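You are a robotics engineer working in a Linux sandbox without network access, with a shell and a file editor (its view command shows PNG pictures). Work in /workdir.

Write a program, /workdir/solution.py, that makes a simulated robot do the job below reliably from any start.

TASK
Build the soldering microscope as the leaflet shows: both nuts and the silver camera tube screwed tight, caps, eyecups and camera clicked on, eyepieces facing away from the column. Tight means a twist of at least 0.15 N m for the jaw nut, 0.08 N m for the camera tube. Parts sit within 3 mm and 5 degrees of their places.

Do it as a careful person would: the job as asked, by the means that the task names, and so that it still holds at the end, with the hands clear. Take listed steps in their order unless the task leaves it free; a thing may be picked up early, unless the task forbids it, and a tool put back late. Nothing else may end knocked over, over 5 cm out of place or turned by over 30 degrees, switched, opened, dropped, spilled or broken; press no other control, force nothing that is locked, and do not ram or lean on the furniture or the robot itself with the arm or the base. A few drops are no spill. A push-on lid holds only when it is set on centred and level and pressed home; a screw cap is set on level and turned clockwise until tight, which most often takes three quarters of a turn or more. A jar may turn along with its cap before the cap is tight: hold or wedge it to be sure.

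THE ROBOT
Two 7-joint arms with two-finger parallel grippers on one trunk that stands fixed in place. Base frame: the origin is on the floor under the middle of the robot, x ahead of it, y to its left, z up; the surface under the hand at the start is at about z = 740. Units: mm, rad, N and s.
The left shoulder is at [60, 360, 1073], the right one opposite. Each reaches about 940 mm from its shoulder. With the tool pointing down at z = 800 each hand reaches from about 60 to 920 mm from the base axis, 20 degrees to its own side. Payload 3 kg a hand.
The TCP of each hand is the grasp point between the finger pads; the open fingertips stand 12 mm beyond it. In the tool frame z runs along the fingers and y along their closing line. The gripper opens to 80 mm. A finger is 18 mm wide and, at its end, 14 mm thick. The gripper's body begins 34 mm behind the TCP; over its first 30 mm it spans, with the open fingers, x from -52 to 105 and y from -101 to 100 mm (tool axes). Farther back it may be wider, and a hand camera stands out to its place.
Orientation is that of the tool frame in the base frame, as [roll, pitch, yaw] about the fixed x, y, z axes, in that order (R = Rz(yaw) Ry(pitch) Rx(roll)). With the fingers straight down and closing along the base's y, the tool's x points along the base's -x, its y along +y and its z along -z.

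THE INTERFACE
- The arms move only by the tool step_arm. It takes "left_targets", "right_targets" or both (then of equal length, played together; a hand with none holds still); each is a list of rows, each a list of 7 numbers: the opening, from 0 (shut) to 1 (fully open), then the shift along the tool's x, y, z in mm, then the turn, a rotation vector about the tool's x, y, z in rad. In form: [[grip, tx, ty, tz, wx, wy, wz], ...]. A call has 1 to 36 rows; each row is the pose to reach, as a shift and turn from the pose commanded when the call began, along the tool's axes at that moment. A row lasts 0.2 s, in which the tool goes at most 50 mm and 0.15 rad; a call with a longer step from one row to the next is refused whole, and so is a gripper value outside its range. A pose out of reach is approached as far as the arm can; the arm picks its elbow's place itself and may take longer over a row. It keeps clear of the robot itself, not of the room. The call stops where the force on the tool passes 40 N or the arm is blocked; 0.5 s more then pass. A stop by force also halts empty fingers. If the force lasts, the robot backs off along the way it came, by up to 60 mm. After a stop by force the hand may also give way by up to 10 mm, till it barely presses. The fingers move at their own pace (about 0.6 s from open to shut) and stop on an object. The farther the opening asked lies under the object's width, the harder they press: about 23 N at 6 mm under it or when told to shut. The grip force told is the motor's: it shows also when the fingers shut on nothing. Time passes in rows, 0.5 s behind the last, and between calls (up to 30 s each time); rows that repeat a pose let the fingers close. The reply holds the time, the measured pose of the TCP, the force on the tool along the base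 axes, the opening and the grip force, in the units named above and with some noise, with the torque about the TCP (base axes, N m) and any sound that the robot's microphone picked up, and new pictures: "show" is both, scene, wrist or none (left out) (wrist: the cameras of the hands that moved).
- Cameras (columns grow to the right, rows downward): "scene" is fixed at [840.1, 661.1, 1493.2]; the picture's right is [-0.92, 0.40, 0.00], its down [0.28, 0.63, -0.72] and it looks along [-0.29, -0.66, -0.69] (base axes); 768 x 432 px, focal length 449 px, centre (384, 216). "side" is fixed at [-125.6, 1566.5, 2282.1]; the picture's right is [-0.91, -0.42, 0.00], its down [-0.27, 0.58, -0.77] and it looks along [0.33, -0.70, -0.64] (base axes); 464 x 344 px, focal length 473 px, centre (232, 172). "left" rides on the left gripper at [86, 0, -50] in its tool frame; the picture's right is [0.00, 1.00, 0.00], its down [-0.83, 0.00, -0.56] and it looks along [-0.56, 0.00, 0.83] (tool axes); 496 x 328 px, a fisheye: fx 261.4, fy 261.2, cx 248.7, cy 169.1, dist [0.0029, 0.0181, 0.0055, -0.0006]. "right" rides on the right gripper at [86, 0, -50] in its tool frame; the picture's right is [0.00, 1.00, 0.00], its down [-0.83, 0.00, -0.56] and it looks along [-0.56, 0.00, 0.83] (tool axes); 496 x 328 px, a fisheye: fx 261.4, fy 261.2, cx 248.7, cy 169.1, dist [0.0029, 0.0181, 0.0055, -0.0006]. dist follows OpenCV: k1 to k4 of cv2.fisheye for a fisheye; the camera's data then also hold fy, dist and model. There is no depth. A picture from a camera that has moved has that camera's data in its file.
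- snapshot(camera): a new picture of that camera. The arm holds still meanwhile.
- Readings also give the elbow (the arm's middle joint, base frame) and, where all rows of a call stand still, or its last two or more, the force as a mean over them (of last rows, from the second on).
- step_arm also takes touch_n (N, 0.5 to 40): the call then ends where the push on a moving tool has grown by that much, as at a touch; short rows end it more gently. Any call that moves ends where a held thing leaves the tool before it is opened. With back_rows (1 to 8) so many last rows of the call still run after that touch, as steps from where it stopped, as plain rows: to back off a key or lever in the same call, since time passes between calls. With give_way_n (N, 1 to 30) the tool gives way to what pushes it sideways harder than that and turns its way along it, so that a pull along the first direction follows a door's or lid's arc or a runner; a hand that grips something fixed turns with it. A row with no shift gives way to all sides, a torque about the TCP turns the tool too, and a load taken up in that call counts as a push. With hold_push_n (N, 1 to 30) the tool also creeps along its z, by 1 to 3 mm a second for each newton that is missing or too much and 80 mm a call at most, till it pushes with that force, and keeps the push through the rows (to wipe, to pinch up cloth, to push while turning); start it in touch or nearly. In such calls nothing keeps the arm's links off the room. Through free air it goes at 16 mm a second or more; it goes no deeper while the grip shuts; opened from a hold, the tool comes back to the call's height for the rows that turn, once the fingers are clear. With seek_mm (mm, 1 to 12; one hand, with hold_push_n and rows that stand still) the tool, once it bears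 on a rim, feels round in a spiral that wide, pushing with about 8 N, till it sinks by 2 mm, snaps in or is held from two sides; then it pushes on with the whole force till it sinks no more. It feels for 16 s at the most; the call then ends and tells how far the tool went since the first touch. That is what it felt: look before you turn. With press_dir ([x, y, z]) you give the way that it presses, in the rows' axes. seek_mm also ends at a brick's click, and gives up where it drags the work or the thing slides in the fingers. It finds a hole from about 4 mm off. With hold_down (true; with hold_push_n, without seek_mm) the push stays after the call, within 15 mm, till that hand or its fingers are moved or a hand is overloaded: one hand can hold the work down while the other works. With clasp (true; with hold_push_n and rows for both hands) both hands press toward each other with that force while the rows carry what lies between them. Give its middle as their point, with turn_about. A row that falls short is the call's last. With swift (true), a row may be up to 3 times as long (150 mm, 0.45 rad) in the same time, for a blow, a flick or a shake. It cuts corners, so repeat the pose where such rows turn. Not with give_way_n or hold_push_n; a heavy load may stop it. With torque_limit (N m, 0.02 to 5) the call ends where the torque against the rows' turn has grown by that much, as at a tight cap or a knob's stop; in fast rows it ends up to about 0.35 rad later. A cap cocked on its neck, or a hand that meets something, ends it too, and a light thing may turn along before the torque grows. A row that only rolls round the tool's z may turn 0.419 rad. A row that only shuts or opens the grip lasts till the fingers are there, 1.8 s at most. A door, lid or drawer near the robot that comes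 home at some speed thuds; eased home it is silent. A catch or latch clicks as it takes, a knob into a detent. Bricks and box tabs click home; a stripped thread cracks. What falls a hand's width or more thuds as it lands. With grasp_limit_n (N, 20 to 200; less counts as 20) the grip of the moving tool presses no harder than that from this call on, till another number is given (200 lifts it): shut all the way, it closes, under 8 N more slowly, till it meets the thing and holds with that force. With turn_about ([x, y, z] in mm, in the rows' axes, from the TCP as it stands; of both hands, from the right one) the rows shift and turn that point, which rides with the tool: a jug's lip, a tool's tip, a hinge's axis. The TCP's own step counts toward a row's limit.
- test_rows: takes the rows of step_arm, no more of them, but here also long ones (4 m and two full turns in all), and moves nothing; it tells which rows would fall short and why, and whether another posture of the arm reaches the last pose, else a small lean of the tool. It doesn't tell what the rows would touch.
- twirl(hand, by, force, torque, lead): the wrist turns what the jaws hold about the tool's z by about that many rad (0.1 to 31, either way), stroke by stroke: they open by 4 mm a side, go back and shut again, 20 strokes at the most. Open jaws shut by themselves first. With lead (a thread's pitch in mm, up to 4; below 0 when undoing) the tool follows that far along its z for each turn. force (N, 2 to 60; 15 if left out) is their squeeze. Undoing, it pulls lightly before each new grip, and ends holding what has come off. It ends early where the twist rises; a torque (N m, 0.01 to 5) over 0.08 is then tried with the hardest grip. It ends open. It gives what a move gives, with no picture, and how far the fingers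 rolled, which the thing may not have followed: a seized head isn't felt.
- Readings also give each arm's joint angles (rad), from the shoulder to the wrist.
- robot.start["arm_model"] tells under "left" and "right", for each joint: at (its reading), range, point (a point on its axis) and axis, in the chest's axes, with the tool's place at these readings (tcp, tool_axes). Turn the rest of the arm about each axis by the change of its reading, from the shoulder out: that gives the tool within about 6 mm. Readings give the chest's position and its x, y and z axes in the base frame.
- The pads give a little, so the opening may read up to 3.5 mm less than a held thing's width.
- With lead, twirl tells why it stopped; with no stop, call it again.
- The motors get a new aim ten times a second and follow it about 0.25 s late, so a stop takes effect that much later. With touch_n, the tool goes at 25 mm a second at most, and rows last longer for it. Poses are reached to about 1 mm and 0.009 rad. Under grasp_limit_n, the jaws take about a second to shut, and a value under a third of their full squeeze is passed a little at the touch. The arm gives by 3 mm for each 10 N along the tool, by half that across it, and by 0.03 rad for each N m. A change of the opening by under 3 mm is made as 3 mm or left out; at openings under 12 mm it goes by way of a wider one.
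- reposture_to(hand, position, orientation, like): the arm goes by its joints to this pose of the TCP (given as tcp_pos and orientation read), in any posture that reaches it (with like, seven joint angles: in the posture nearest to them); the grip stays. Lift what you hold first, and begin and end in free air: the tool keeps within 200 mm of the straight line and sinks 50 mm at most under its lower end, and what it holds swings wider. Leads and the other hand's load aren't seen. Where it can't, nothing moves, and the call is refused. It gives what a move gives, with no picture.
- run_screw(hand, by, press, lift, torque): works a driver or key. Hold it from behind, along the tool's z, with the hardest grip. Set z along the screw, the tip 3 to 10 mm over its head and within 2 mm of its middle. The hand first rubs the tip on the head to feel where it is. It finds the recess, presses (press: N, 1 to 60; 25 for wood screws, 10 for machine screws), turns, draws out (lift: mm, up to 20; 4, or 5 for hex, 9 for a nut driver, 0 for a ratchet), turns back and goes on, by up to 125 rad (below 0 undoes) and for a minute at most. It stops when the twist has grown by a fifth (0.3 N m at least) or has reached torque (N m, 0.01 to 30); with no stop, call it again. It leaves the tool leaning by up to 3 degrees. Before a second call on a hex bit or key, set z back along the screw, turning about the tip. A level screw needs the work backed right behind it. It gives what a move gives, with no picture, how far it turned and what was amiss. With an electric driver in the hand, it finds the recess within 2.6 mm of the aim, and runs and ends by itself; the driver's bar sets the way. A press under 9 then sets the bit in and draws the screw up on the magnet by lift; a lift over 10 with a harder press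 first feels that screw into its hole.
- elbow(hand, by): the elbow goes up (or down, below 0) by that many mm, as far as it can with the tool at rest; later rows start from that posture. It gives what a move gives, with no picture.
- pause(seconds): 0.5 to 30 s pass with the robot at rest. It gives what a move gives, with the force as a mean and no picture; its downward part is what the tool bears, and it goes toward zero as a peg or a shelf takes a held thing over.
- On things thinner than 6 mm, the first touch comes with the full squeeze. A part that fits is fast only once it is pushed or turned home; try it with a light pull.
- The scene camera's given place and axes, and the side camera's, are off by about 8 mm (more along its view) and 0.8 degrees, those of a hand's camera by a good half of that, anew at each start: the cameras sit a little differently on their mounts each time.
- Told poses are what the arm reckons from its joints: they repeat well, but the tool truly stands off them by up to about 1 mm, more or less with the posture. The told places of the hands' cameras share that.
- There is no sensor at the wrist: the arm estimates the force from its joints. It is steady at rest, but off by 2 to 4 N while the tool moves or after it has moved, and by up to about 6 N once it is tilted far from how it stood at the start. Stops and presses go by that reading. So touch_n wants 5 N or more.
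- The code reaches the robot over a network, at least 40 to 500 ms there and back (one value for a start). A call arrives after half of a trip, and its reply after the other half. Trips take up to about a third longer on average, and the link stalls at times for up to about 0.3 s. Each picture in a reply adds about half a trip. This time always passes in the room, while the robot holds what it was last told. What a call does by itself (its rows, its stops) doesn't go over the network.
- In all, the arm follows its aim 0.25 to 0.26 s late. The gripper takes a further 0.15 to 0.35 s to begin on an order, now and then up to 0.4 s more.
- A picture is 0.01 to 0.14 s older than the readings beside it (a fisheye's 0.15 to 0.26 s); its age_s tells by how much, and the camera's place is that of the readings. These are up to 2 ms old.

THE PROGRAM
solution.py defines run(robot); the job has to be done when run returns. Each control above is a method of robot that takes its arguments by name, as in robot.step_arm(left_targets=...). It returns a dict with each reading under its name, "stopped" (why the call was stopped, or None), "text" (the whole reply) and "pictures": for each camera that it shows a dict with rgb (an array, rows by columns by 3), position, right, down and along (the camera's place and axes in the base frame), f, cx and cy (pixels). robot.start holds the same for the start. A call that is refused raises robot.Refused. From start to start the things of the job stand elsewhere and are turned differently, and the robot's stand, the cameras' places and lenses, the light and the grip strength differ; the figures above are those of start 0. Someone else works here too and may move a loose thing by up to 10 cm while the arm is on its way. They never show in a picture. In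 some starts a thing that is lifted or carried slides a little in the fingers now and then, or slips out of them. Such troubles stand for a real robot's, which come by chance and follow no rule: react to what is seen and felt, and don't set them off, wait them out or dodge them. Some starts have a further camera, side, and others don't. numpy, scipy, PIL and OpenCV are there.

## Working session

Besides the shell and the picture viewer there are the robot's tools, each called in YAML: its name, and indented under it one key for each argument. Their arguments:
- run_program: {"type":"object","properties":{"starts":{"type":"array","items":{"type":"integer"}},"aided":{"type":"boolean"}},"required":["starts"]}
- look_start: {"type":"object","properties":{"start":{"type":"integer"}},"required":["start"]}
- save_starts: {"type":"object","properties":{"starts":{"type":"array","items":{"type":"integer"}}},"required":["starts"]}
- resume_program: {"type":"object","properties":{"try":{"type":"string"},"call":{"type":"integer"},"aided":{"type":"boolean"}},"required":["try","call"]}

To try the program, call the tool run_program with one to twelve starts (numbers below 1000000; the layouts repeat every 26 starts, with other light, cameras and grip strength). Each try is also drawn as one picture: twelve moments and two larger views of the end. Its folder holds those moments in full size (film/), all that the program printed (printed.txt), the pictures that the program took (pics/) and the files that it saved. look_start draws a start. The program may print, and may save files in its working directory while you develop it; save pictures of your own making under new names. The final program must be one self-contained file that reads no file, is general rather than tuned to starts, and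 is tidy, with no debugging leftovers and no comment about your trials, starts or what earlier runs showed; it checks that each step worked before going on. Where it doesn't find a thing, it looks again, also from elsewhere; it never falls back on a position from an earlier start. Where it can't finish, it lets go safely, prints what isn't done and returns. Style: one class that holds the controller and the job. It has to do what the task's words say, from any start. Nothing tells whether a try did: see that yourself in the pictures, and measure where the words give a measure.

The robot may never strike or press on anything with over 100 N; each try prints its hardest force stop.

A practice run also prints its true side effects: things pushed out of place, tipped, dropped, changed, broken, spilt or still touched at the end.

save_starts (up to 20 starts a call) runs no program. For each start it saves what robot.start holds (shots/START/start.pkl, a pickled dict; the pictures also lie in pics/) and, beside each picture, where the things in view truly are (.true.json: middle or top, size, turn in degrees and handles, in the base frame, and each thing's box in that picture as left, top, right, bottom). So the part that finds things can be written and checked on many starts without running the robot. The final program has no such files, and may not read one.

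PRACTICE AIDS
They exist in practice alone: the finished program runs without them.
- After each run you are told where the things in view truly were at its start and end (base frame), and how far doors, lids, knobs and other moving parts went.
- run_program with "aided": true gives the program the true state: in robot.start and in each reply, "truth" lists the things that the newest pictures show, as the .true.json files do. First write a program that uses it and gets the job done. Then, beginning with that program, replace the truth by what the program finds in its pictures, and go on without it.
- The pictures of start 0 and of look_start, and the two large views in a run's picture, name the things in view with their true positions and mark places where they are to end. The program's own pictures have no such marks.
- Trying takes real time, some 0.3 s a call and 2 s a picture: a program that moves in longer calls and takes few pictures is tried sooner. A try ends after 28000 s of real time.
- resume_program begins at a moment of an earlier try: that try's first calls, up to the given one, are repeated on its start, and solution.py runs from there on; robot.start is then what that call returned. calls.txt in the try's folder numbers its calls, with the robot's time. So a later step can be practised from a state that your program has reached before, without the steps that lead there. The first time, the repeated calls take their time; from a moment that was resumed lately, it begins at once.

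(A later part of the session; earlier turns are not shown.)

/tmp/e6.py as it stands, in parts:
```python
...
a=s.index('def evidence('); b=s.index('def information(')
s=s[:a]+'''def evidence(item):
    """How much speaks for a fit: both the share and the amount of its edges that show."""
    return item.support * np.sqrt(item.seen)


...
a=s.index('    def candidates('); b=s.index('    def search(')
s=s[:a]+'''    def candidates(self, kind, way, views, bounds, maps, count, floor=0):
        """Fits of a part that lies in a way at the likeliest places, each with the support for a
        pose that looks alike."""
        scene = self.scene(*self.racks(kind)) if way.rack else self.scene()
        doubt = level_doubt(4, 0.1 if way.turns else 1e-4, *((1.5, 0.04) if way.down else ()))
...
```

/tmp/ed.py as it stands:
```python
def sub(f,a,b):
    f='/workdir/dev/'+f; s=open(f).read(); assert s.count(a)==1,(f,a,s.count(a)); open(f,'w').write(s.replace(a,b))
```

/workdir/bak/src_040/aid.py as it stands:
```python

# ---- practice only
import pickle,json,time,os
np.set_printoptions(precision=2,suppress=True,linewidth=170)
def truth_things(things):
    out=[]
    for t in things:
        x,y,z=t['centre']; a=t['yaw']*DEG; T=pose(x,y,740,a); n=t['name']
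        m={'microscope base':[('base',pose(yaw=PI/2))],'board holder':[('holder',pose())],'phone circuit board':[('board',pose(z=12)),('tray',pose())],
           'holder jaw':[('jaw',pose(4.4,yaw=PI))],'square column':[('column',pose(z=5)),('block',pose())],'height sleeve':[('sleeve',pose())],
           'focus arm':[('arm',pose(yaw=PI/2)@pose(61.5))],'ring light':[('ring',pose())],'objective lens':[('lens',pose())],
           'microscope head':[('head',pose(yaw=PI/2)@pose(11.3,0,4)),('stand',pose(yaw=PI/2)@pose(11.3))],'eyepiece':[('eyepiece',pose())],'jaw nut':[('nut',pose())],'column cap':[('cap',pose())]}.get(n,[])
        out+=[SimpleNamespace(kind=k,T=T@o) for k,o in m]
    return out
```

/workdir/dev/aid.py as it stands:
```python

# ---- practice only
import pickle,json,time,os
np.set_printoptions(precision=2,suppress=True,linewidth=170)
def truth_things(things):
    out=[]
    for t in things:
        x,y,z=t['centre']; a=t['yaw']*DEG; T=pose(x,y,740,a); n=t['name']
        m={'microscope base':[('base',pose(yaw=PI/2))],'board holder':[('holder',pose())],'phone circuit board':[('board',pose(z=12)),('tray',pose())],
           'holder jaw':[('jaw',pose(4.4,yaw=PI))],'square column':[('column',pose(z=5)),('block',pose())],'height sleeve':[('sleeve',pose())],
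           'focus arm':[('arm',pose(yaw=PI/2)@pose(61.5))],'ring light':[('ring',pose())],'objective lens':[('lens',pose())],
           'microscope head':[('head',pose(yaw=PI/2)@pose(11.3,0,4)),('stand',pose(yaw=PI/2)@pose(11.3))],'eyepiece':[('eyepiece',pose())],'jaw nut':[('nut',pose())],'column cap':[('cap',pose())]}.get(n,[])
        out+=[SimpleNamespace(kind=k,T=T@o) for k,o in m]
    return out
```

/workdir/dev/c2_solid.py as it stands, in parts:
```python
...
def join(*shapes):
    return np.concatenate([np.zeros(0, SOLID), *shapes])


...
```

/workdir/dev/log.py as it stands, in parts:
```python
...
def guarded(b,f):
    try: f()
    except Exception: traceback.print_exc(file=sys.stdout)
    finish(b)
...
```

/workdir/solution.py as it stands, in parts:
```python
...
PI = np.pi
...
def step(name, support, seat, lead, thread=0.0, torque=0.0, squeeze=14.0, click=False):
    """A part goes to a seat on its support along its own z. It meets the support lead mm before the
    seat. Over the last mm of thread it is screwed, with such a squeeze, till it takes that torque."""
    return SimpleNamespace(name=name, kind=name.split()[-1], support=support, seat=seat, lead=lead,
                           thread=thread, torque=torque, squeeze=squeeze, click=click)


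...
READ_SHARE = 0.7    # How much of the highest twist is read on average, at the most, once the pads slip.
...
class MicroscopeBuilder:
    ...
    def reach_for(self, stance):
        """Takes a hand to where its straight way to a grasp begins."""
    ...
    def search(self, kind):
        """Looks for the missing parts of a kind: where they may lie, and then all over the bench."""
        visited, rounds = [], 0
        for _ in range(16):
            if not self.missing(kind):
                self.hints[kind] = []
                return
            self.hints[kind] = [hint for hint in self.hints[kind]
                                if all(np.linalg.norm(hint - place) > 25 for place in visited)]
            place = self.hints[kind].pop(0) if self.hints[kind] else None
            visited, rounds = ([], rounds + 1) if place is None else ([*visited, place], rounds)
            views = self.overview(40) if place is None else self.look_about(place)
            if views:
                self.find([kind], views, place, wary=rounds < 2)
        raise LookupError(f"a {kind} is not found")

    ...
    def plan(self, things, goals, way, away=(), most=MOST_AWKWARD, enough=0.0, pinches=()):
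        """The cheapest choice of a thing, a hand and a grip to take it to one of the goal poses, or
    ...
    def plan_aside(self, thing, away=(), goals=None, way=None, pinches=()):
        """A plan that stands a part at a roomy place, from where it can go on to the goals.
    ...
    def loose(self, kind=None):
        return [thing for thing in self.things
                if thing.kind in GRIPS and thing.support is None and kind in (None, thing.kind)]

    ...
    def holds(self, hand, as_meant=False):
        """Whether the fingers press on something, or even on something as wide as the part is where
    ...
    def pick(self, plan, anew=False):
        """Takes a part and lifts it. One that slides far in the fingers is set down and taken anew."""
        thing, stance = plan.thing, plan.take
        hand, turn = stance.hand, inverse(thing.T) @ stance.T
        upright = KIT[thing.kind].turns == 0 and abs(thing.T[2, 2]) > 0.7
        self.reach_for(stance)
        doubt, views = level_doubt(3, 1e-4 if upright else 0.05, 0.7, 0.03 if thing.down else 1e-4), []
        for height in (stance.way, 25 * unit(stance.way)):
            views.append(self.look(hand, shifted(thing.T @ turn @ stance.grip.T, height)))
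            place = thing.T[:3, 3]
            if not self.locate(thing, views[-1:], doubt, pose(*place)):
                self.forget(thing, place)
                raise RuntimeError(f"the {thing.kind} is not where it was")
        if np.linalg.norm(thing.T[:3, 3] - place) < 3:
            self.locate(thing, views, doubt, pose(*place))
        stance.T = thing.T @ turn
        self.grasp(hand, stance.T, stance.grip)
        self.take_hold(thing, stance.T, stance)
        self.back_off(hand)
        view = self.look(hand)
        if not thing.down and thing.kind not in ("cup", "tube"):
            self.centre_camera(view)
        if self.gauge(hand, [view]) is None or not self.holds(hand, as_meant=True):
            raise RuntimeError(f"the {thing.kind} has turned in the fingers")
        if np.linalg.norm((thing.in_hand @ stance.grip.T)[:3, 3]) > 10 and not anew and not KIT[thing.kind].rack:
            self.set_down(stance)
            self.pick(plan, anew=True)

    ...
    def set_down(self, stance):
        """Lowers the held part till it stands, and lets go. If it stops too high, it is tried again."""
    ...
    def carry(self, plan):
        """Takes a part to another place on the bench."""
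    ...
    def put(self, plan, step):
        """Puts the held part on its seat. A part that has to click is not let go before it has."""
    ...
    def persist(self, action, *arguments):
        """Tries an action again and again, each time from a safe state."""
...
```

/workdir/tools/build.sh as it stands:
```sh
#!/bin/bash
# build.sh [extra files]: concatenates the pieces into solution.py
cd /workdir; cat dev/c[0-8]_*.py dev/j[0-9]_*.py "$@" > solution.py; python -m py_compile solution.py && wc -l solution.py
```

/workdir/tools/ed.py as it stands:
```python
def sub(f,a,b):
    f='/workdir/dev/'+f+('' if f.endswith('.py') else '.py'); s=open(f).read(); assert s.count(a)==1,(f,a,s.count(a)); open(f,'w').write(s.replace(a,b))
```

```bash
cd /workdir; grep -v "^  \[" runs/055_start195/trace.txt | head -70 | cut -c1-170
```

```text
== before first eyepiece call 761 clock 1623.4 cpu 1
* pick eyepiece [588. 245. 740.] left 0 [ 0.  0. 34.] 0.0 0.1 0.1
  #762 repos r [] p=[ 630.5  -34.7 1169.3] F=[-0.1 -0.7 -0.8] Tz=-0.2 w=53.7 g=0.1 t=1625.3 
  #763 repos r [] p=[ 329.7 -369.8 1300.4] F=[ 0.3  1.  -0.1] Tz=-0.12 w=53.7 g=0.0 t=1628.0 
  #764 repos l [] p=[588.1 245.  843.4] F=[0.1 1.4 1.4] Tz=0.09 w=39.5 g=0.0 t=1630.9 
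  #765 step_ l ['show'] p=[587.8 244.7 843.8] F=[0.4 0.9 2.5] Tz=0.05 w=39.5 g=0.1 t=1632.2 
  #766 step_ l ['show'] p=[587.5 245.3 799.3] F=[-0.8  0.  -1.3] Tz=0.05 w=39.5 g=0.0 t=1633.8 
  #767 step_ l ['touch_n'] p=[587.3 245.1 775.1] F=[-0.3  1.8  2.4] Tz=0.05 w=39.5 g=0.0 t=1635.8 
  #768 step_ l [] p=[587.2 245.2 774.8] F=[-0.5  1.8  2.5] Tz=0.05 w=28.5 g=36.5 t=1637.2 
  #769 step_ l [] p=[587.3 245.3 789.4] F=[-1.7  1.5 -0.3] Tz=0.03 w=28.5 g=36.6 t=1638.5 
  #770 step_ l [] p=[587.2 244.9 843.3] F=[ 0.6  0.1 -2.2] Tz=0.11 w=28.5 g=36.6 t=1639.6 
  #771 step_ l ['show'] p=[587.3 244.9 843.7] F=[ 0.3 -0.3 -1.9] Tz=0.11 w=28.5 g=36.8 t=1640.9 
  #772 repos l [] p=[ 587.7  244.4 1170.6] F=[ 0.9 -0.2  1.2] Tz=-0.02 w=28.4 g=37.7 t=1643.4 
  #773 repos l [] p=[ 518.7  -76.9 1075.8] F=[ 1.9 -0.8 -1.2] Tz=-0.02 w=28.4 g=37.0 t=1645.3 
  #774 step_ l ['show'] p=[ 518.7  -76.7 1076.6] F=[ 1.6 -0.2 -1.7] Tz=-0.06 w=28.4 g=36.8 t=1646.6 
  #775 step_ l ['show'] p=[ 540.8 -134.3 1087.9] F=[-0.2  1.1 -1.5] Tz=-0.03 w=28.4 g=36.9 t=1648.5 
  #776 step_ l ['show'] p=[ 480.  -140.6 1043.6] F=[ 2.3  1.5 -1.1] Tz=-0.07 w=28.4 g=36.7 t=1650.1 
  #777 step_ l [] p=[ 519.1  -76.7 1076.7] F=[ 1.5  0.2 -1. ] Tz=0.0 w=28.4 g=36.8 t=1651.5 
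* slid eyepiece [0.1 1.1 0.4]
  #778 step_ l [] p=[ 540.   -74.8 1047.1] F=[ 0.1  0.8 -0.1] Tz=-0.04 w=28.4 g=36.9 t=1654.1 
  #779 step_ l ['show'] p=[ 540.5  -73.7 1046.9] F=[-0.1  1.9 -0.8] Tz=-0.2 w=28.4 g=36.8 t=1655.4 
  #780 step_ l ['touch_n'] p=[ 545.   -73.5 1039.7] F=[ 0.5 -0.4 -1. ] Tz=-0.01 w=28.4 g=36.4 t=1656.9 
  #781 step_ l ['touch_n'] p=[ 557.9  -72.5 1024.2] F=[-0.3  2.2 -0.3] Tz=-0.25 w=28.4 g=37.4 t=1661.1 stopped in row 17 (left hand): touch
  #782 step_ l [] p=[ 557.9  -72.4 1024.2] F=[-0.2  2.3 -0.7] Tz=-0.25 w=28.4 g=37.6 t=1662.2 
* inserted True [ 0.17  0.76  2.31 -0.1  -0.05 -0.04] []
  #783 step_ l [] p=[ 557.9  -72.4 1024.2] F=[ 0.4  2.8 -1.2] Tz=-0.24 w=39.4 g=0.1 t=1663.9 
  #784 step_ l [] p=[ 549.3  -73.8 1035.6] F=[ 0.6  0.3 -0.4] Tz=-0.18 w=39.4 g=0.0 t=1665.2 
  #785 step_ l [] p=[ 519.4  -75.9 1076. ] F=[ 0.1 -0.4 -1.4] Tz=0.0 w=39.4 g=0.1 t=1666.2 
  #786 step_ l ['show'] p=[ 519.5  -75.9 1076.2] F=[ 0.5 -0.2 -0.7] Tz=-0.01 w=39.4 g=0.0 t=1667.5 
  #787 step_ l ['show'] p=[ 569.3 -131.6 1108.6] F=[ 1.4  1.8 -2.3] Tz=-0.17 w=39.4 g=0.0 t=1669.4 
  #788 step_ l ['show'] p=[ 481.  -140.4 1043.4] F=[0.5 1.9 0. ] Tz=-0.08 w=39.4 g=0.0 t=1671.2 
  #789 step_ l [] p=[ 518.7  -76.8 1076.4] F=[2.1 1.1 0.1] Tz=-0.18 w=39.4 g=0.1 t=1672.6 
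* TROUBLE it has not stayed in its place
* SEARCH ['eyepiece'] [580. -70.]
  #790 repos l [] p=[ 530.6  260.4 1226.1] F=[ 1.4 -0.3  0.2] Tz=0.02 w=39.4 g=0.0 t=1675.4 
  #791 repos l [] p=[ 329.1  410.5 1300.6] F=[1.  0.2 1.8] Tz=-0.02 w=39.4 g=0.0 t=1677.0 
  #792 repos r [] p=[ 486.9   -7.8 1037.2] F=[ 0.4 -1.1  0.4] Tz=-0.07 w=53.7 g=0.1 t=1679.6 
  #793 step_ r ['show'] p=[ 486.9   -8.1 1037.7] F=[-0.4 -0.2 -0.1] Tz=-0.09 w=53.7 g=0.2 t=1680.8 
  #794 repos r [] p=[ 483.5 -124.9  990.3] F=[ 2.   1.8 -0.7] Tz=-0.05 w=53.7 g=0.0 t=1683.5 
  #795 repos r [] p=[ 483.1 -124.   940.8] F=[-0.7 -0.5  0. ] Tz=0.04 w=53.7 g=0.1 t=1684.6 
  #796 step_ r ['show'] p=[ 483.  -124.1  940.8] F=[-1.   0.7 -1. ] Tz=-0.02 w=53.7 g=0.0 t=1685.9 
  #797 repos r [] p=[ 483.1 -124.1  989.8] F=[ 1.5  0.5 -0.3] Tz=-0.11 w=53.7 g=0.1 t=1687.2 
  #798 repos r [] p=[ 583.3 -167.5 1011.8] F=[-2.3  0.1  0.9] Tz=-0.09 w=53.7 g=0.1 t=1689.7 
  #799 step_ r ['show'] p=[ 583.2 -167.4 1011.8] F=[-2.4  0.1  0.9] Tz=-0.08 w=53.7 g=0.1 t=1691.0 
  cand eyepiece 473,-81,-1d(1,0,0):0.16/81 464,-63,20d(0,0,1):0.12/111 505,83,-1d(1,0,0):0.01/108 521,64,0d(1,0,0):0.01/96 721,57,21d(1,0,0):0.00/67
* SEARCH ['eyepiece'] [875. -59.]
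  #800 repos r [] p=[ 329.9 -370.4 1299.9] F=[1.8 0.6 0.6] Tz=-0.05 w=53.7 g=0.2 t=1699.2 
  #801 repos l [] p=[ 416.2  327.8 1051.2] F=[ 0.1 -1.2  1.7] Tz=0.18 w=39.4 g=0.0 t=1701.0 
  #802 step_ l ['show'] p=[ 416.   328.2 1051.3] F=[ 0.  -1.3  1.7] Tz=0.18 w=39.4 g=0.1 t=1702.3 
  #803 repos l [] p=[ 410.6   95.7 1050.9] F=[ 0.4 -1.1  1.2] Tz=-0.02 w=39.4 g=0.1 t=1704.1 
  #804 step_ l ['show'] p=[ 410.8   96.2 1051. ] F=[ 0.4 -1.1  1.1] Tz=0.0 w=39.4 g=0.1 t=1705.4 
  #805 repos l [] p=[ 555.8   33.7 1101.1] F=[-1.4 -0.7  0.9] Tz=0.05 w=39.4 g=0.0 t=1708.0 
  #806 step_ l ['show'] p=[ 555.5   33.5 1101.2] F=[-1.4 -0.6  0.9] Tz=0.04 w=39.4 g=0.0 t=1709.2 
  #807 repos l [] p=[ 520.5  136.3 1048.3] F=[ 0.4 -0.4  2. ] Tz=0.12 w=39.4 g=0.0 t=1711.5 
  #808 step_ l ['show'] p=[ 520.6  136.1 1048.2] F=[ 0.5 -0.5  1.9] Tz=0.11 w=39.4 g=0.0 t=1712.8 
  #809 repos l [] p=[ 710.4  133.6 1067.3] F=[-1.5  1.1  0.2] Tz=0.17 w=39.4 g=0.0 t=1715.5 
  #810 step_ l ['show'] p=[ 710.   134.1 1067.4] F=[-1.2  1.   0.6] Tz=0.19 w=39.4 g=0.0 t=1716.8 
  #811 repos l [] p=[ 686.2  337.2 1094.1] F=[-0.4  0.2  0.2] Tz=-0.1 w=39.4 g=0.1 t=1718.5 
  #812 step_ l ['show'] p=[ 685.9  336.3 1093.9] F=[-0.1  0.6  2.2] Tz=-0.11 w=39.4 g=0.0 t=1719.8 
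  #813 repos l [] p=[ 656.2  298.4 1051.5] F=[-1.6  1.2 -1. ] Tz=-0.01 w=39.4 g=0.1 t=1722.6 
  #814 step_ l ['show'] p=[ 656.2  298.4 1051.4] F=[-1.6  1.1 -1. ] Tz=-0.01 w=39.4 g=0.1 t=1723.9 
  #815 repos l [] p=[ 438.6  376.8 1054.8] F=[0.5 0.1 1.4] Tz=0.06 w=39.4 g=0.0 t=1726.0 
  #816 step_ l ['show'] p=[ 438.8  376.7 1054.7] F=[0.5 0.2 1.4] Tz=0.07 w=39.4 g=0.1 t=1727.3 
  #817 repos l [] p=[ 330.1  410.3 1299.8] F=[-1.3  0.2  0.3] Tz=0.06 w=39.4 g=0.2 t=1729.3 
  #818 repos r [] p=[ 423.6 -360.5 1049.7] F=[0.5 0.3 0.9] Tz=0.07 w=53.7 g=0.0 t=1731.0 
  #819 step_ r ['show'] p=[ 423.3 -360.3 1049.6] F=[ 0.1 -0.3  0.6] Tz=-0.04 w=53.7 g=0.0 t=1732.2 
  #820 repos r [] p=[ 425.5 -108.8 1049. ] F=[-0.1  0.7  0. ] Tz=0.11 w=53.7 g=0.0 t=1733.8 
  #821 step_ r ['show'] p=[ 425.1 -109.1 1049.8] F=[-0.8 -0.7 -0.1] Tz=0.1 w=53.7 g=0.0 t=1735.1 
  #822 repos r [] p=[ 503.6  -13.  1069.2] F=[-1.2 -0.9  0.1] Tz=-0.1 w=53.7 g=0.1 t=1737.3 
  #823 step_ r ['show'] p=[ 503.6  -13.2 1069.3] F=[-1.2 -1.   0.1] Tz=-0.11 w=53.7 g=0.1 t=1738.6 
```

```bash
cd /workdir && cat > dev/r8.py <<'E'

def run(robot):
    VERB[0]=True
    b=MB(robot)
    def go():
        b.persist(b.survey); b.persist(b.account_for_parts)
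        for kind in ('eyepiece','camera','cup','tube','arm'):
            def f():
                t=b.loose(kind)[0]; b.carry(b.plan_aside(t))
            b.persist(f)
        state=[0]
        def g():
            t=b.loose('eyepiece')[1]; plan=b.plan_aside(t); b.pick(plan,anew=True); b.reach_for(plan.put)
            if not state[0]:
                state[0]=1; t.origin.grip=SimpleNamespace(**vars(t.origin.grip)); t.origin.grip.width+=6
                if not b.holds(plan.put.hand,as_meant=True): raise RuntimeError('width')
            b.set_down(plan.put)
        b.persist(g); b.persist(b.rest)
    guarded(b,go)
E
tools/build.sh dev/aid.py dev/log.py dev/r8.py; sed -i 's/\[:3, 3\]) > 10 and not anew/[:3, 3]) > -1 and not anew/' solution.py; grep -c "> -1 and not anew" solution.py
```

```text
2692 solution.py
1
```

run_program:
  starts: [192]

```text
start 192: the program ran to its end; ended at 453 s after 249 calls; force stops 0; side effects: none; picture: runs/056_start192/film.png
truly, at the start (base frame, mm): microscope base middle [697.0, -65.0, 775.0], turned -94.0 degrees; board holder middle [627.0, 145.0, 758.0], turned -77.0 degrees; phone circuit board middle [498.0, 117.0, 754.0], turned -92.0 degrees; holder jaw middle [520.0, 192.0, 745.0], turned -115.0 degrees; holder jaw middle [546.0, 332.0, 745.0], turned 69.0 degrees; square column middle [779.0, 111.0, 845.0], turned -108.0 degrees; height sleeve middle [852.0, 288.0, 775.0], turned 130.0 degrees; focus arm middle [730.0, 260.0, 769.0], turned -179.0 degrees; ring light middle [832.0, -348.0, 758.0], turned -170.0 degrees; objective lens middle [486.0, -355.0, 754.0], turned -99.0 degrees; microscope head middle [689.0, -276.0, 806.0], turned -106.0 degrees; eyepiece middle [527.0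, -84.0, 763.0], turned -30.0 degrees; eyepiece middle [703.0, -383.0, 763.0], turned 160.0 degrees; jaw nut middle [462.0, -45.0, 747.0], turned -97.0 degrees; jaw nut middle [519.0, 48.0, 747.0], turned 33.0 degrees; column cap middle [853.0, 196.0, 748.0], turned -126.0 degrees
truly, at the end (base frame, mm): microscope base middle [697.0, -65.0, 775.0], turned -94.0 degrees; board holder middle [627.0, 145.0, 758.0], turned -77.0 degrees; phone circuit board middle [498.0, 117.0, 754.0], turned -92.0 degrees; holder jaw middle [520.0, 192.0, 745.0], turned -115.0 degrees; holder jaw middle [546.0, 332.0, 745.0], turned 69.0 degrees; square column middle [779.0, 111.0, 845.0], turned -108.0 degrees; height sleeve middle [852.0, 288.0, 775.0], turned 130.0 degrees; focus arm middle [716.0, 305.0, 769.0], turned 90.0 degrees; ring light middle [832.0, -348.0, 758.0], turned -170.0 degrees; objective lens middle [486.0, -355.0, 754.0], turned -99.0 degrees; microscope head middle [689.0, -276.0, 806.0], turned -106.0 degrees; eyepiece middle [475.0, -175.0, 763.0], turned -46.0 degrees; eyepiece middle [703.0, -383.0, 763.0], turned 160.0 degrees; jaw nut middle [462.0, -45.0, 747.0], turned -97.0 degrees; jaw nut middle [519.0, 48.0, 747.0], turned 33.0 degrees; column cap middle [853.0, 196.0, 748.0], turned -126.0 degrees
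Traceback (most recent call last):
  File "solution.py", line 2663, in guarded
    try: f()
         ~^^
  File "solution.py", line 2683, in go
    b.persist(f)
    ~~~~~~~~~^^^
  File "solution.py", line 2628, in _p
    return _persist(self,g,*a)
  File "solution.py", line 2484, in persist
    return action(*arguments)
  File "solution.py", line 2625, in g
    try: return f(*a)
                ~^^^^
  File "solution.py", line 2682, in f
    t=b.loose(kind)[0]; b.carry(b.plan_aside(t))
      ~~~~~~~~~~~~~^^^
IndexError: list index out of range
 0. 53.] 0.0 0.3 0.1; #220 ASIDE arm [730. 198.]; #230 pick arm [730.32 198.16 740.42] left 15 [ 0.  0. 53.] 0.0 0.3 0.1; #238 slid arm [-4 13  0]; #238 ASIDE arm [655. 305.]; #245 TROUBLE the arm is not in the fingers; #249 TROUBLE EXC Traceback (most recent call last):
  File "solution.py", line 2625, in g
    try: return f(*a)
                ~^^^^
  File "solution.py", line 2682, in f
    t=b.loose(kind)[0]; b.carry(b.plan_aside(t))
      ~~~~~~~~~~~~~^^^
IndexError: list index out of range

calls 249 clock 452.6 cpu 72
```

```bash
cd /workdir; grep "^\*" runs/056_start192/trace.txt | cut -c1-150; sed -n '/#229 /,/#249 /p' runs/056_start192/trace.txt | cut -c1-170
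```

```text
* SEARCH ['jaw'] [547. 336.]
* pick eyepiece [527.61 -84.22 740.1 ] left 0 [ 0.  0. 34.] 0.0 0.0 0.0
* ASIDE eyepiece [528. -84.]
* pick eyepiece [527.92 -84.48 740.3 ] left 0 [ 0.  0. 34.] 0.0 0.0 0.0
* ASIDE eyepiece [ 475. -175.]
* pick camera [ 539.57 -470.38  739.85] right 0 [ 0.  0. 27.] 0.0 0.1 0.2
* ASIDE camera [ 540. -469.]
* pick camera [ 540.22 -469.44  740.38] right 0 [ 0.  0. 27.] 0.0 0.1 0.2
* ASIDE camera [ 565. -370.]
* pick cup [ 479.69 -260.03  739.26] left 0 [ 0.  0. 15.] 0.0 0.6 0.3
* ASIDE cup [ 480. -259.]
* pick cup [ 479.91 -258.78  741.15] left 0 [ 0.  0. 15.] 0.0 0.6 0.3
* ASIDE cup [625. 395.]
* pick tube [ 821.93 -231.34  753.15] right 0 [ 4.5   0.   20.45] 0.0 1.0 1.7
* ASIDE tube [ 821. -231.]
* pick tube [ 821.18 -231.29  754.3 ] right 0 [ 4.5   0.   20.45] 0.0 1.0 1.7
* ASIDE tube [487. 383.]
* pick arm [730.76 197.54 739.45] left 15 [ 0.  0. 53.] 0.0 0.3 0.1
* ASIDE arm [730. 198.]
* pick arm [730.32 198.16 740.42] left 15 [ 0.  0. 53.] 0.0 0.3 0.1
* slid arm [-3.7 12.8  0.1]
* ASIDE arm [655. 305.]
* TROUBLE the arm is not in the fingers
* TROUBLE EXC Traceback (most recent call last):
  #229 step_ l [] p=[730.4 199.1 807.8] F=[-0.1  1.2 -0.9] Tz=-0.27 w=49.9 g=0.1 t=423.2 
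  #230 step_ l [] p=[730.9 198.2 862.5] F=[-0.9  0.9 -0.8] Tz=-0.19 w=49.9 g=0.0 t=424.3 
* pick arm [730.32 198.16 740.42] left 15 [ 0.  0. 53.] 0.0 0.3 0.1
  #231 repos l [] p=[730.8 196.6 862.2] F=[-0.2  0.8 -1. ] Tz=-0.16 w=49.9 g=0.0 t=425.1 
  #232 step_ l ['show'] p=[730.9 198.  863.1] F=[-0.3  0.7 -1.3] Tz=-0.06 w=49.9 g=0.1 t=426.3 
  [86] pick arm sup 0.71 seen 272 move [ 0.75  0.16 -0.3  -0.   -0.   -0.02]
  #233 step_ l ['show'] p=[731.4 198.6 818.1] F=[0.9 1.  0. ] Tz=-0.06 w=49.9 g=0.0 t=427.8 
  [87] pick arm sup 0.66 seen 210 move [ 0.03  0.06  0.01 -0.   -0.    0.  ]
  [88] pick arm sup 0.70 seen 482 move [-0.01 -0.01 -0.02 -0.   -0.   -0.  ]
  #234 step_ l ['touch_n'] p=[731.6 198.8 793.1] F=[-0.8 -0.3  0.4] Tz=-0.07 w=49.9 g=0.1 t=429.8 
  #235 step_ l [] p=[731.1 198.3 793.2] F=[-1.2 -1.3  0.9] Tz=-0.05 w=39.9 g=27.5 t=431.1 
  #236 step_ l [] p=[730.9 198.6 807.8] F=[-0.3  0.1 -1.4] Tz=-0.41 w=39.6 g=28.3 t=433.1 
  #237 step_ l [] p=[730.8 197.9 863.2] F=[-0.7  1.1 -5.7] Tz=-0.02 w=39.6 g=28.6 t=434.1 
  #238 step_ l ['show'] p=[731.2 198.3 862. ] F=[-0.8  1.6 -5.1] Tz=-0.1 w=39.6 g=27.7 t=436.0 
  [89] centre_camera arm sup 0.09 seen 101 move [-0.47  0.03  0.04  0.   -0.08  0.  ]
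  [90] gauge arm sup 0.08 seen 100 move [-0.06 -0.01 -0.    0.   -0.01 -0.  ]
  [91] gauge arm sup 0.14 seen 130 move [-1.14 -0.14  4.87 -0.13 -0.67 -0.02]
  [92] gauge arm sup 0.53 seen 144 move [-3.67  0.05 12.77  0.06  0.06  0.03]
* slid arm [-3.7 12.8  0.1]
* ASIDE arm [655. 305.]
  #239 repos l [] p=[655.1 305.3 899.3] F=[-1.1  1.1 -5.9] Tz=0.01 w=39.6 g=27.4 t=439.0 
  #240 repos l [] p=[655.2 305.  863.5] F=[-1.3  0.1 -3.6] Tz=-0.16 w=39.6 g=28.1 t=439.9 
  #241 step_ l ['show'] p=[655.  305.  863.1] F=[-1.3  0.3 -4. ] Tz=-0.17 w=39.6 g=28.5 t=441.0 
  [93] gauge arm sup 0.46 seen 142 move [ 0.01  0.    0.03 -0.01 -0.01 -0.01]
  [94] gauge arm sup 0.46 seen 142 move [-0.01 -0.01  0.13 -0.05 -0.06 -0.03]
  [95] gauge arm sup 0.46 seen 142 move [-0.01 -0.01  0.13 -0.06 -0.06 -0.03]
  #242 step_ l ['touch_n'] p=[654.7 304.4 844.6] F=[-1.7  1.5 -4.3] Tz=-0.08 w=39.6 g=28.1 t=442.8 
  #243 step_ l ['touch_n'] p=[654.  305.5 832.9] F=[-2.1  0.6 -4.2] Tz=-0.07 w=39.6 g=28.1 t=445.0 
  #244 step_ l ['touch_n'] p=[654.7 305.8 815.5] F=[-0.2  0.9 -0.8] Tz=0.01 w=25.9 g=0.0 t=446.2 stopped in row 4 (left hand): the held thing left the tool; the commanded
  #245 pause r ['seconds'] p=[ 330.1 -369.9 1299.9] F=[ 0.1  0.1 -2.2] Tz=-0.19 w=50.4 g=0.1 t=447.7 
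* TROUBLE the arm is not in the fingers
  #246 pause r ['seconds'] p=[ 330.1 -369.9 1299.9] F=[ 0.1  0.1 -2.2] Tz=-0.2 w=50.4 g=0.0 t=449.3 
  #247 step_ l [] p=[654.7 305.9 815.5] F=[ 0.   0.9 -0.7] Tz=0.0 w=49.9 g=0.0 t=450.7 
  #248 step_ l [] p=[654.4 306.1 830.3] F=[-0.9 -0.5 -1.6] Tz=-0.15 w=49.9 g=0.0 t=451.8 
  #249 step_ l [] p=[654.7 306.1 862.1] F=[-0.2  0.8 -2.2] Tz=-0.07 w=49.9 g=0.0 t=452.6 
```

```bash
cd /workdir && python - <<'E'
exec(open('tools/ed.py').read())
sub('j2_see','f"a {kind} is not found"','f"the {kind} is not found"')
E
tools/build.sh && python - <<'E'
import ast,re,collections
s=open('/workdir/solution.py').read(); t=ast.parse(s)
print('long',[i+1 for i,l in enumerate(s.splitlines()) if len(l)>120])
words=collections.Counter(re.findall(r'[A-Za-z_]\w*',s))
names=[]
for n in ast.walk(t):
    if isinstance(n,(ast.FunctionDef,ast.ClassDef)): names.append(n.name)
for n in t.body:
    if isinstance(n,ast.Assign):
        names+= [x.id for tg in n.targets for x in ast.walk(tg) if isinstance(x,ast.Name)]
    if isinstance(n,(ast.Import,ast.ImportFrom)): names+=[a.asname or a.name for a in n.names]
print('unused',[n for n in names if words[n]<2])
print('dups',[n for n,c in collections.Counter(x.name for x in t.body if isinstance(x,ast.FunctionDef)).items() if c>1])
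print('classes',[x.name for x in t.body if isinstance(x,ast.ClassDef)])
for i,l in enumerate(s.splitlines()):
    if re.search(r'(?i)\b(debug|todo|earlier run|trial run|truth|open\(|pickle|print\()',l): print(i+1,l)
print('triple blank',[m.start() for m in re.finditer(r'\n\n\n\n',s)])
E
head -40 solution.py; cat dev/j5_screw.py
```

```text
2556 solution.py
long []
unused ['__init__']
dups []
classes ['MicroscopeBuilder']
2545             print(f"Stopped, as {trouble}. Not done: {', '.join(step.name for step in STEPS[done:])}.")
2549             print(f"The arms are not parked, as {trouble}.")
triple blank []
"""Builds the soldering microscope with two arms, guided by the hand cameras."""

from contextlib import suppress
from functools import cache
from itertools import islice, product
from types import SimpleNamespace

import cv2
import numpy as np
from scipy import ndimage
from scipy.sparse import csgraph
from scipy.spatial.distance import cdist
from scipy.spatial.transform import Rotation
from scipy.stats import qmc

PI = np.pi
DEG = PI / 180
TABLE_Z = 740.0
HANDS = ("left", "right")


def other_hand(hand):
    return HANDS[hand == "left"]


# ---------------------------------------------------------------- poses

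def pose(x=0.0, y=0.0, z=0.0, yaw=0.0, pitch=0.0, roll=0.0):
    """A 4 x 4 pose with R = Rz(yaw) Ry(pitch) Rx(roll)."""
    cy, sy, cp, sp = np.cos(yaw), np.sin(yaw), np.cos(pitch), np.sin(pitch)
    cr, sr = np.cos(roll), np.sin(roll)
    return np.array([[cy * cp, cy * sp * sr - sy * cr, cy * sp * cr + sy * sr, x],
                     [sy * cp, sy * sp * sr + cy * cr, sy * sp * cr - cy * sr, y],
                     [-sp, cp * sr, cp * cr, z],
                     [0.0, 0.0, 0.0, 1.0]])


def inverse(T):
    out = np.eye(4)
    out[:3, :3] = T[:3, :3].T

    # ------------------------------------------------------------ screwing and straightening

    def offset(self, step):
        """The shift and turn by which a built part is off its seat."""
        return to_twist(inverse(self.built[step.support].T @ step.seat) @ self.built[step.name].T)

    def turning_stance(self, hand, step, height, scene):
        """The best stance of a hand to turn a built part that is so high over its seat."""
        seat = self.built[step.support].T @ step.seat @ pose(z=height)
        poses = [seat @ turn for turn in symmetries(step.kind)]
        return min((self.stances(hand, grip, poses, 55 * seat[:3, 2], scene) for grip in GRIPS[step.kind]),
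                   key=lambda stance: stance.cost)

    def plan_hold(self, step):
        """The best stance, if any, to hold the head while the other hand turns a part on it."""
        head, thing = self.built["head"], self.built[step.name]
        scene, stances = join(self.scene(), placed(TURNING_HAND, thing.T)), []
        for hand in HANDS:
            turning = self.turning_stance(other_hand(hand), step, 0, self.scene(thing))
            for grip in HEAD_HOLDS:
                stances.append(self.stances(hand, grip, [head.T], -60 * (head.T @ grip.T)[:3, 2], scene))
                stances[-1].cost += turning.cost
        best = min(stances, key=lambda stance: stance.cost)
        return best if best.cost < np.inf else None

    def hold_head(self, step):
        """Has a hand hold the head, which is loose in the objective. Tells which hand."""
        head, stance = self.built["head"], self.plan_hold(step)
        askew = None if stance else self.easy_head_turn(self.plan_hold, step)
        if askew is not None:
            self.turn_head(askew)
            stance = self.plan_hold(step)
        if not stance:
            raise RuntimeError("no hand can hold the head")
        hand, grip = stance.hand, stance.grip
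        self.reach_for(stance)
        self.locate_work(head, head.T, [self.look(hand)])
        self.glide(hand, head.T @ grip.T @ pose(z=-40))
        self.grasp(hand, head.T, grip)
        if abs(self.now[hand + "_grip_width"] - grip.width) > 5:
            raise RuntimeError("the head is not in the fingers")
        return hand

    def free_turns(self, hand, T, grip, scene, most):
        """The angles, at most so far apart, between which a hand can turn a part about its z."""
        body, fingers = hand_points(opening_for(grip))
        ends = []
        for sign in (-1, 1):
            angle, q = 0.0, self.joints(hand)
            usual = self.posture(hand, T @ grip.T, scene, q, 1.0)[0]
            while abs(angle) < most:
                tool = T @ pose(yaw=angle + 0.1 * sign) @ grip.T
                cost, q = self.posture(hand, tool, scene, q, 1.0)
                if (cost > usual + 1 or carried_clearance(body, tool[None], scene)[0] < 8
                        or carried_clearance(fingers, tool[None], scene)[0] < 0.5):
                    break
                angle += 0.1 * sign
            ends.append(angle)
        if ends[1] - ends[0] <= most:
            return ends
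        middle = np.clip(0, ends[0] + most / 2, ends[1] - most / 2)
        return middle - most / 2, middle + most / 2

    def stroke(self, step, hand, grip, T, start, angle, pace):
        """Grips a part at that pose, turns it clockwise and lets go. Tells the twist that it let go of."""
        self.glide(hand, T @ pose(yaw=start) @ grip.T)
        self.glide(hand, opening=grip.width - step.squeeze)
        if self.now[hand + "_grip_width"] < grip.width - 3:
            self.forget(self.built.pop(step.name), T[:3, 3])
            raise RuntimeError("it has come off its stud")
        self.glide(hand, T @ pose(yaw=start - angle) @ grip.T, step=pace, rest=2)
        twist = self.now[hand + "_ft_torque"][2]
        self.glide(hand, opening=opening_for(grip), rest=2)
        return twist - self.now[hand + "_ft_torque"][2]

    def tighten(self, step, hands):
        """Turns a part down its thread with one of these hands. Tells whether it is tight then.

        The pads slip at well over the torque that is asked, so slow strokes go on a tenth beyond
        the thread's end. The twist that is read rises and falls as they slip over the knurl, so
        these strokes differ in length, and only the mean of several counts.
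        """
        thing, support = self.built[step.name], self.built[step.support]
        height = np.clip(self.offset(step)[2], 0, step.thread)
        height = step.thread if height > step.thread - 1.5 else height
        scene = self.scene(thing) if len(hands) > 1 else self.obstacles(*hands, thing)
        stance = min((self.turning_stance(hand, step, height, scene) for hand in hands), key=lambda stance: stance.cost)
        if stance.cost > MOST_AWKWARD:
            raise RuntimeError(f"no hand can get at the {step.name}")
        hand, grip, seat = stance.hand, stance.grip, inverse(support.T) @ stance.T
        self.reach_for(stance)
        self.locate_work(support, thing.T, self.look_round(hand, self.near(support, thing.T), thing.T))
        self.glide(hand, support.T @ seat @ pose(z=20) @ grip.T)
        self.glide(hand, support.T @ seat @ grip.T, step=5, touch_n=8)
        low, high = self.free_turns(hand, support.T @ seat, grip, scene, 2.8)
        if high - low < 0.3:
            raise RuntimeError("there is no room to turn it")
        left, twists, tight = 2 * PI * height, [], False
        while not tight and left > -14:
            if left > 1.2:
                angle, pace = min(left - 0.6, high - low), 40
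            else:
                angle, pace = min(0.95, high - low) * self.chance.uniform(0.5, 1), 4
            thing.T = support.T @ step.seat @ pose(z=max(left, 0) / (2 * PI))
            T = support.T @ seat @ pose(z=max(left, 0) / (2 * PI) - height)
            twists.append(self.stroke(step, hand, grip, T, np.clip(0.5, low + angle, high), angle, pace))
            left -= angle
            tight = left < -0.1 * 2 * PI * step.thread and np.mean(twists[-4:]) > READ_SHARE * step.torque
        thing.T = support.T @ step.seat
        self.back_off(hand)
        if not tight:
            self.locate(thing, self.look_round(hand, [thing], thing.T), [1, 1, 3, 0.01, 0.01, 1e-4])
        return tight

    def screw(self, step):
        holder = self.hold_head(step) if step.support == "head" else None
        self.built[step.name].fast = self.tighten(step, [hand for hand in HANDS if hand != holder])
        if holder:
            self.draw_back(holder)
            self.locate_head(other_hand(holder))
        if not self.built[step.name].fast:
            raise RuntimeError("it does not get tight")

    def head_error(self, askew):
        return wrap(heading(self.built["base"].T) + askew - heading(self.built["head"].T))

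    def locate_head(self, hand):
        """Finds how far the head has been turned."""
        head = self.built["head"]
        group = self.carried_by(head)
        item = self.sight_head(group, self.look_round(hand, group, head.T @ pose(-20, 0, 100)), range(-99, 37, 9))
        if item.support < HINT:
            raise RuntimeError("the head is not seen")
        self.move(head, item.T)

    def head_handles(self):
        """The kind and pose of the outermost round thing on each eye tube."""
        for name, tube in zip(("first", "second"), EYE_TUBES):
            outer = self.built.get(name + " cup") or self.built.get(name + " eyepiece")
            yield (outer.kind, outer.T) if outer else ("eyepiece", self.built["head"].T @ tube @ pose(z=-41))

    def easy_head_turn(self, planner, *arguments):
        """The head's angle from straight at which a planner finds its cheapest plan, if it finds any."""
        head, costs = self.built["head"], {}
        for askew in (0.0, -0.35, 0.35, -0.7, 0.7):
            turn = head.T @ pose(yaw=self.head_error(askew)) @ inverse(head.T)
            self.move(head, turn)
            plan = planner(*arguments)
            self.move(head, inverse(turn))
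            if plan:
                costs[askew] = plan.cost + 2 * abs(askew)
        return min(costs, key=costs.get, default=None)

    def turn_head(self, askew=0.0):
        """Turns the head till the eyepieces face away from the column, or by an angle from that.

        By as much as it lags behind the hand, the next turn goes further.
        """
        head, lag = self.built["head"], 0.0
        for _ in range(5):
            if abs(self.head_error(askew)) < 2 * DEG:
                return
            angle = np.clip(self.head_error(askew), -0.7, 0.7)
            turn, best = head.T @ pose(yaw=angle) @ inverse(head.T), SimpleNamespace(cost=MOST_AWKWARD)
            scene, rest = self.scene(), self.scene(*self.carried_by(head))
            for kind, T in self.head_handles():
                for hand, grip, spin in product(HANDS, GRIPS[kind], symmetries(kind)[::2]):
                    stance = self.stances(hand, grip, [T @ spin], 45 * T[:3, 2], scene)
                    if stance.cost < best.cost:
                        after = self.stances(hand, grip, [turn @ T @ spin], 45 * turn[:3, :3] @ T[:3, 2], rest)
                        stance.cost = max(stance.cost, after.cost)
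                        best = min(best, stance, key=lambda stance: stance.cost)
            if best.cost == MOST_AWKWARD:
                raise RuntimeError("no hand can get at the head")
            hand, hold = best.hand, inverse(head.T) @ best.T
            self.reach_for(best)
            self.locate_work(head, best.T, self.look_round(hand, self.carried_by(head), best.T))
            self.glide(hand, head.T @ hold @ pose(z=25) @ best.grip.T)
            self.grasp(hand, head.T @ hold, best.grip)
            angle = np.clip(self.head_error(askew) + lag * np.sign(self.head_error(askew)), -0.7, 0.7)
            for share in np.linspace(0, 1, 2 + int(abs(angle) / 0.15))[1:]:
                self.glide(hand, head.T @ pose(yaw=share * angle) @ hold @ best.grip.T, step=4)
            self.move(head, head.T @ pose(yaw=angle) @ inverse(head.T))
            best.way = 45 * (head.T @ hold)[:3, 2]
            best.high = shifted(self.aim[hand], best.way)
            self.draw_back(hand)
            expected = self.head_error(askew)
            self.locate_head(hand)
            lag = np.clip((self.head_error(askew) - expected) * np.sign(angle), 0, 5 * DEG)
        if abs(self.head_error(askew)) > 4 * DEG:
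            raise RuntimeError("the head does not stay as it is turned")
```

```bash
cd /workdir && python - <<'E'
import glob,re,numpy as np
for f in sorted(glob.glob('runs/05[24]_start*/trace.txt')):
    tw=[];out=[]
    for l in open(f):
        m=re.match(r'\* stroke \w+ \S+ (\S+) (\S+)',l)
        if m: tw.append((float(m[1]),float(m[2])))
        if l.startswith('* SCREWED'):
            slow=[t for a,t in tw if a<0.96][-7:]
            out.append(l.split()[2][:3]+' '+' '.join(f'{100*t:.0f}' for t in slow)); tw=[]
    print(f[9:17],' | '.join(out))
E
grep -n '"first nut"\|"tube"' dev/c8_plan.py
```

```text
start169 fir -7 1 -2 13 17 2 17 | sec -4 -7 -1 26 12 9 | tub 18 29 13 30
start170 fir -7 5 5 15 18 11 | sec -8 -2 15 13 13 7 25 | tub 26 27 20 13
start171 fir -3 -2 2 9 14 13 21 | sec -2 1 -2 18 18 3 11
start172 fir 7 -3 -5 36 26 15 | sec -1 -12 25 16 3 10 22 | tub 9 13 31 18
start173 fir -2 -3 12 55 0 43 | sec -3 -2 11 16 12 3 25 | tub 29 38 29 27
start174 fir -2 -3 -1 30 15 0 | sec -2 2 12 26 38 19 | tub 35 23 47 26
start175 fir 1 -7 1 24 25 32 | sec -1 17 5 7 3 19 14 | tub 9 26 17 20
start176 fir -2 6 -3 7 11 12 18 | sec -3 13 11 -1 8 23 14 | tub 15 30 17 26
start177 fir 2 1 0 21 12 3 18 | sec 24 12 4 2 2 21 18 | tub 10 20 33 35
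start178 fir 10 -2 16 8 36 40 | sec 0 -1 13 3 3 37 9 | tub 35 28 19 42
start182 fir -2 2 6 22 15 9 | sec 3 -5 4 11 12 10 16 | tub 11 31 30 27
start183 fir 22 1 20 21 26 14 13 | sec -1 -2 -3 5 16 8 17 | tub 26 29 20
start187 fir 2 0 12 7 19 28 | sec -3 -4 13 23 34 44 25 | tub 11 8 23 17
start188 fir -3 0 28 12 19 15 | sec 9 -2 26 12 24 -4 | tub 30 28 29 37
start189 fir 13 15 -3 9 3 23 12 | sec -2 11 12 5 2 20 21 | tub 7 25 27 20
start190 fir 0 15 -10 3 12 9 42 | sec -5 -3 10 19 16 13 11 | tub 31 15 26 16
start191 fir -3 1 -2 9 0 22 16 | sec -3 -1 -2 12 12 8 12 | tub 30 8 25 7
start192 fir -2 -5 16 4 14 13 | sec 3 9 7 -3 28 4 28 | tub 9 24 9 33
start193 fir 0 0 -6 37 16 12 11 | sec -5 -2 23 13 3 9 | tub 2 6 56 28 17
start194 fir 7 -1 3 23 2 26 | sec -3 -2 25 20 21 22 37 | tub 13 30 29 36
start195 fir 1 2 2 43 20 20 | sec -6 3 20 28 41 32 | tub 30 21 53 35
start196 fir -6 3 14 9 1 14 20 | sec 1 0 -11 15 -1 14 18 | tub -2 2 11 11 23 8 7
start197 fir 4 -3 -2 7 26 4 10 | sec -1 0 22 12 16 5 | tub 33 27 43 33
start198 fir 2 9 2 13 7 9 25 | sec -2 -2 -11 22 17 32 24 | tub 23 19 25 29
```

```bash
cd /workdir && python - <<'E'
exec(open('tools/ed.py').read())
sub('j5_screw','''        these strokes differ in length, and only the mean of several counts.
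''','''        these strokes differ in length. Of the last few, one has to show the whole torque, and their
        mean most of it.
''')
sub('j5_screw','''            tight = left < -0.1 * 2 * PI * step.thread and np.mean(twists[-4:]) > READ_SHARE * step.torque
''','''            tight = (left < -0.1 * 2 * PI * step.thread and max(twists[-4:]) >= step.torque
                     and np.mean(twists[-4:]) > READ_SHARE * step.torque)
''')
E
tools/build.sh && awk 'length>120' solution.py | wc -l && tail -5 solution.py && mkdir -p bak/src_057 && cp dev/[cj][0-9]_*.py bak/src_057/ && cp solution.py bak/solution_057.py && md5sum solution.py
```

```text
2558 solution.py
0
                    self.let_go(hand)


def run(robot):
    MicroscopeBuilder(robot).build()
b7b6391b03e3d4ea84ec019ff2c24b83  solution.py
```

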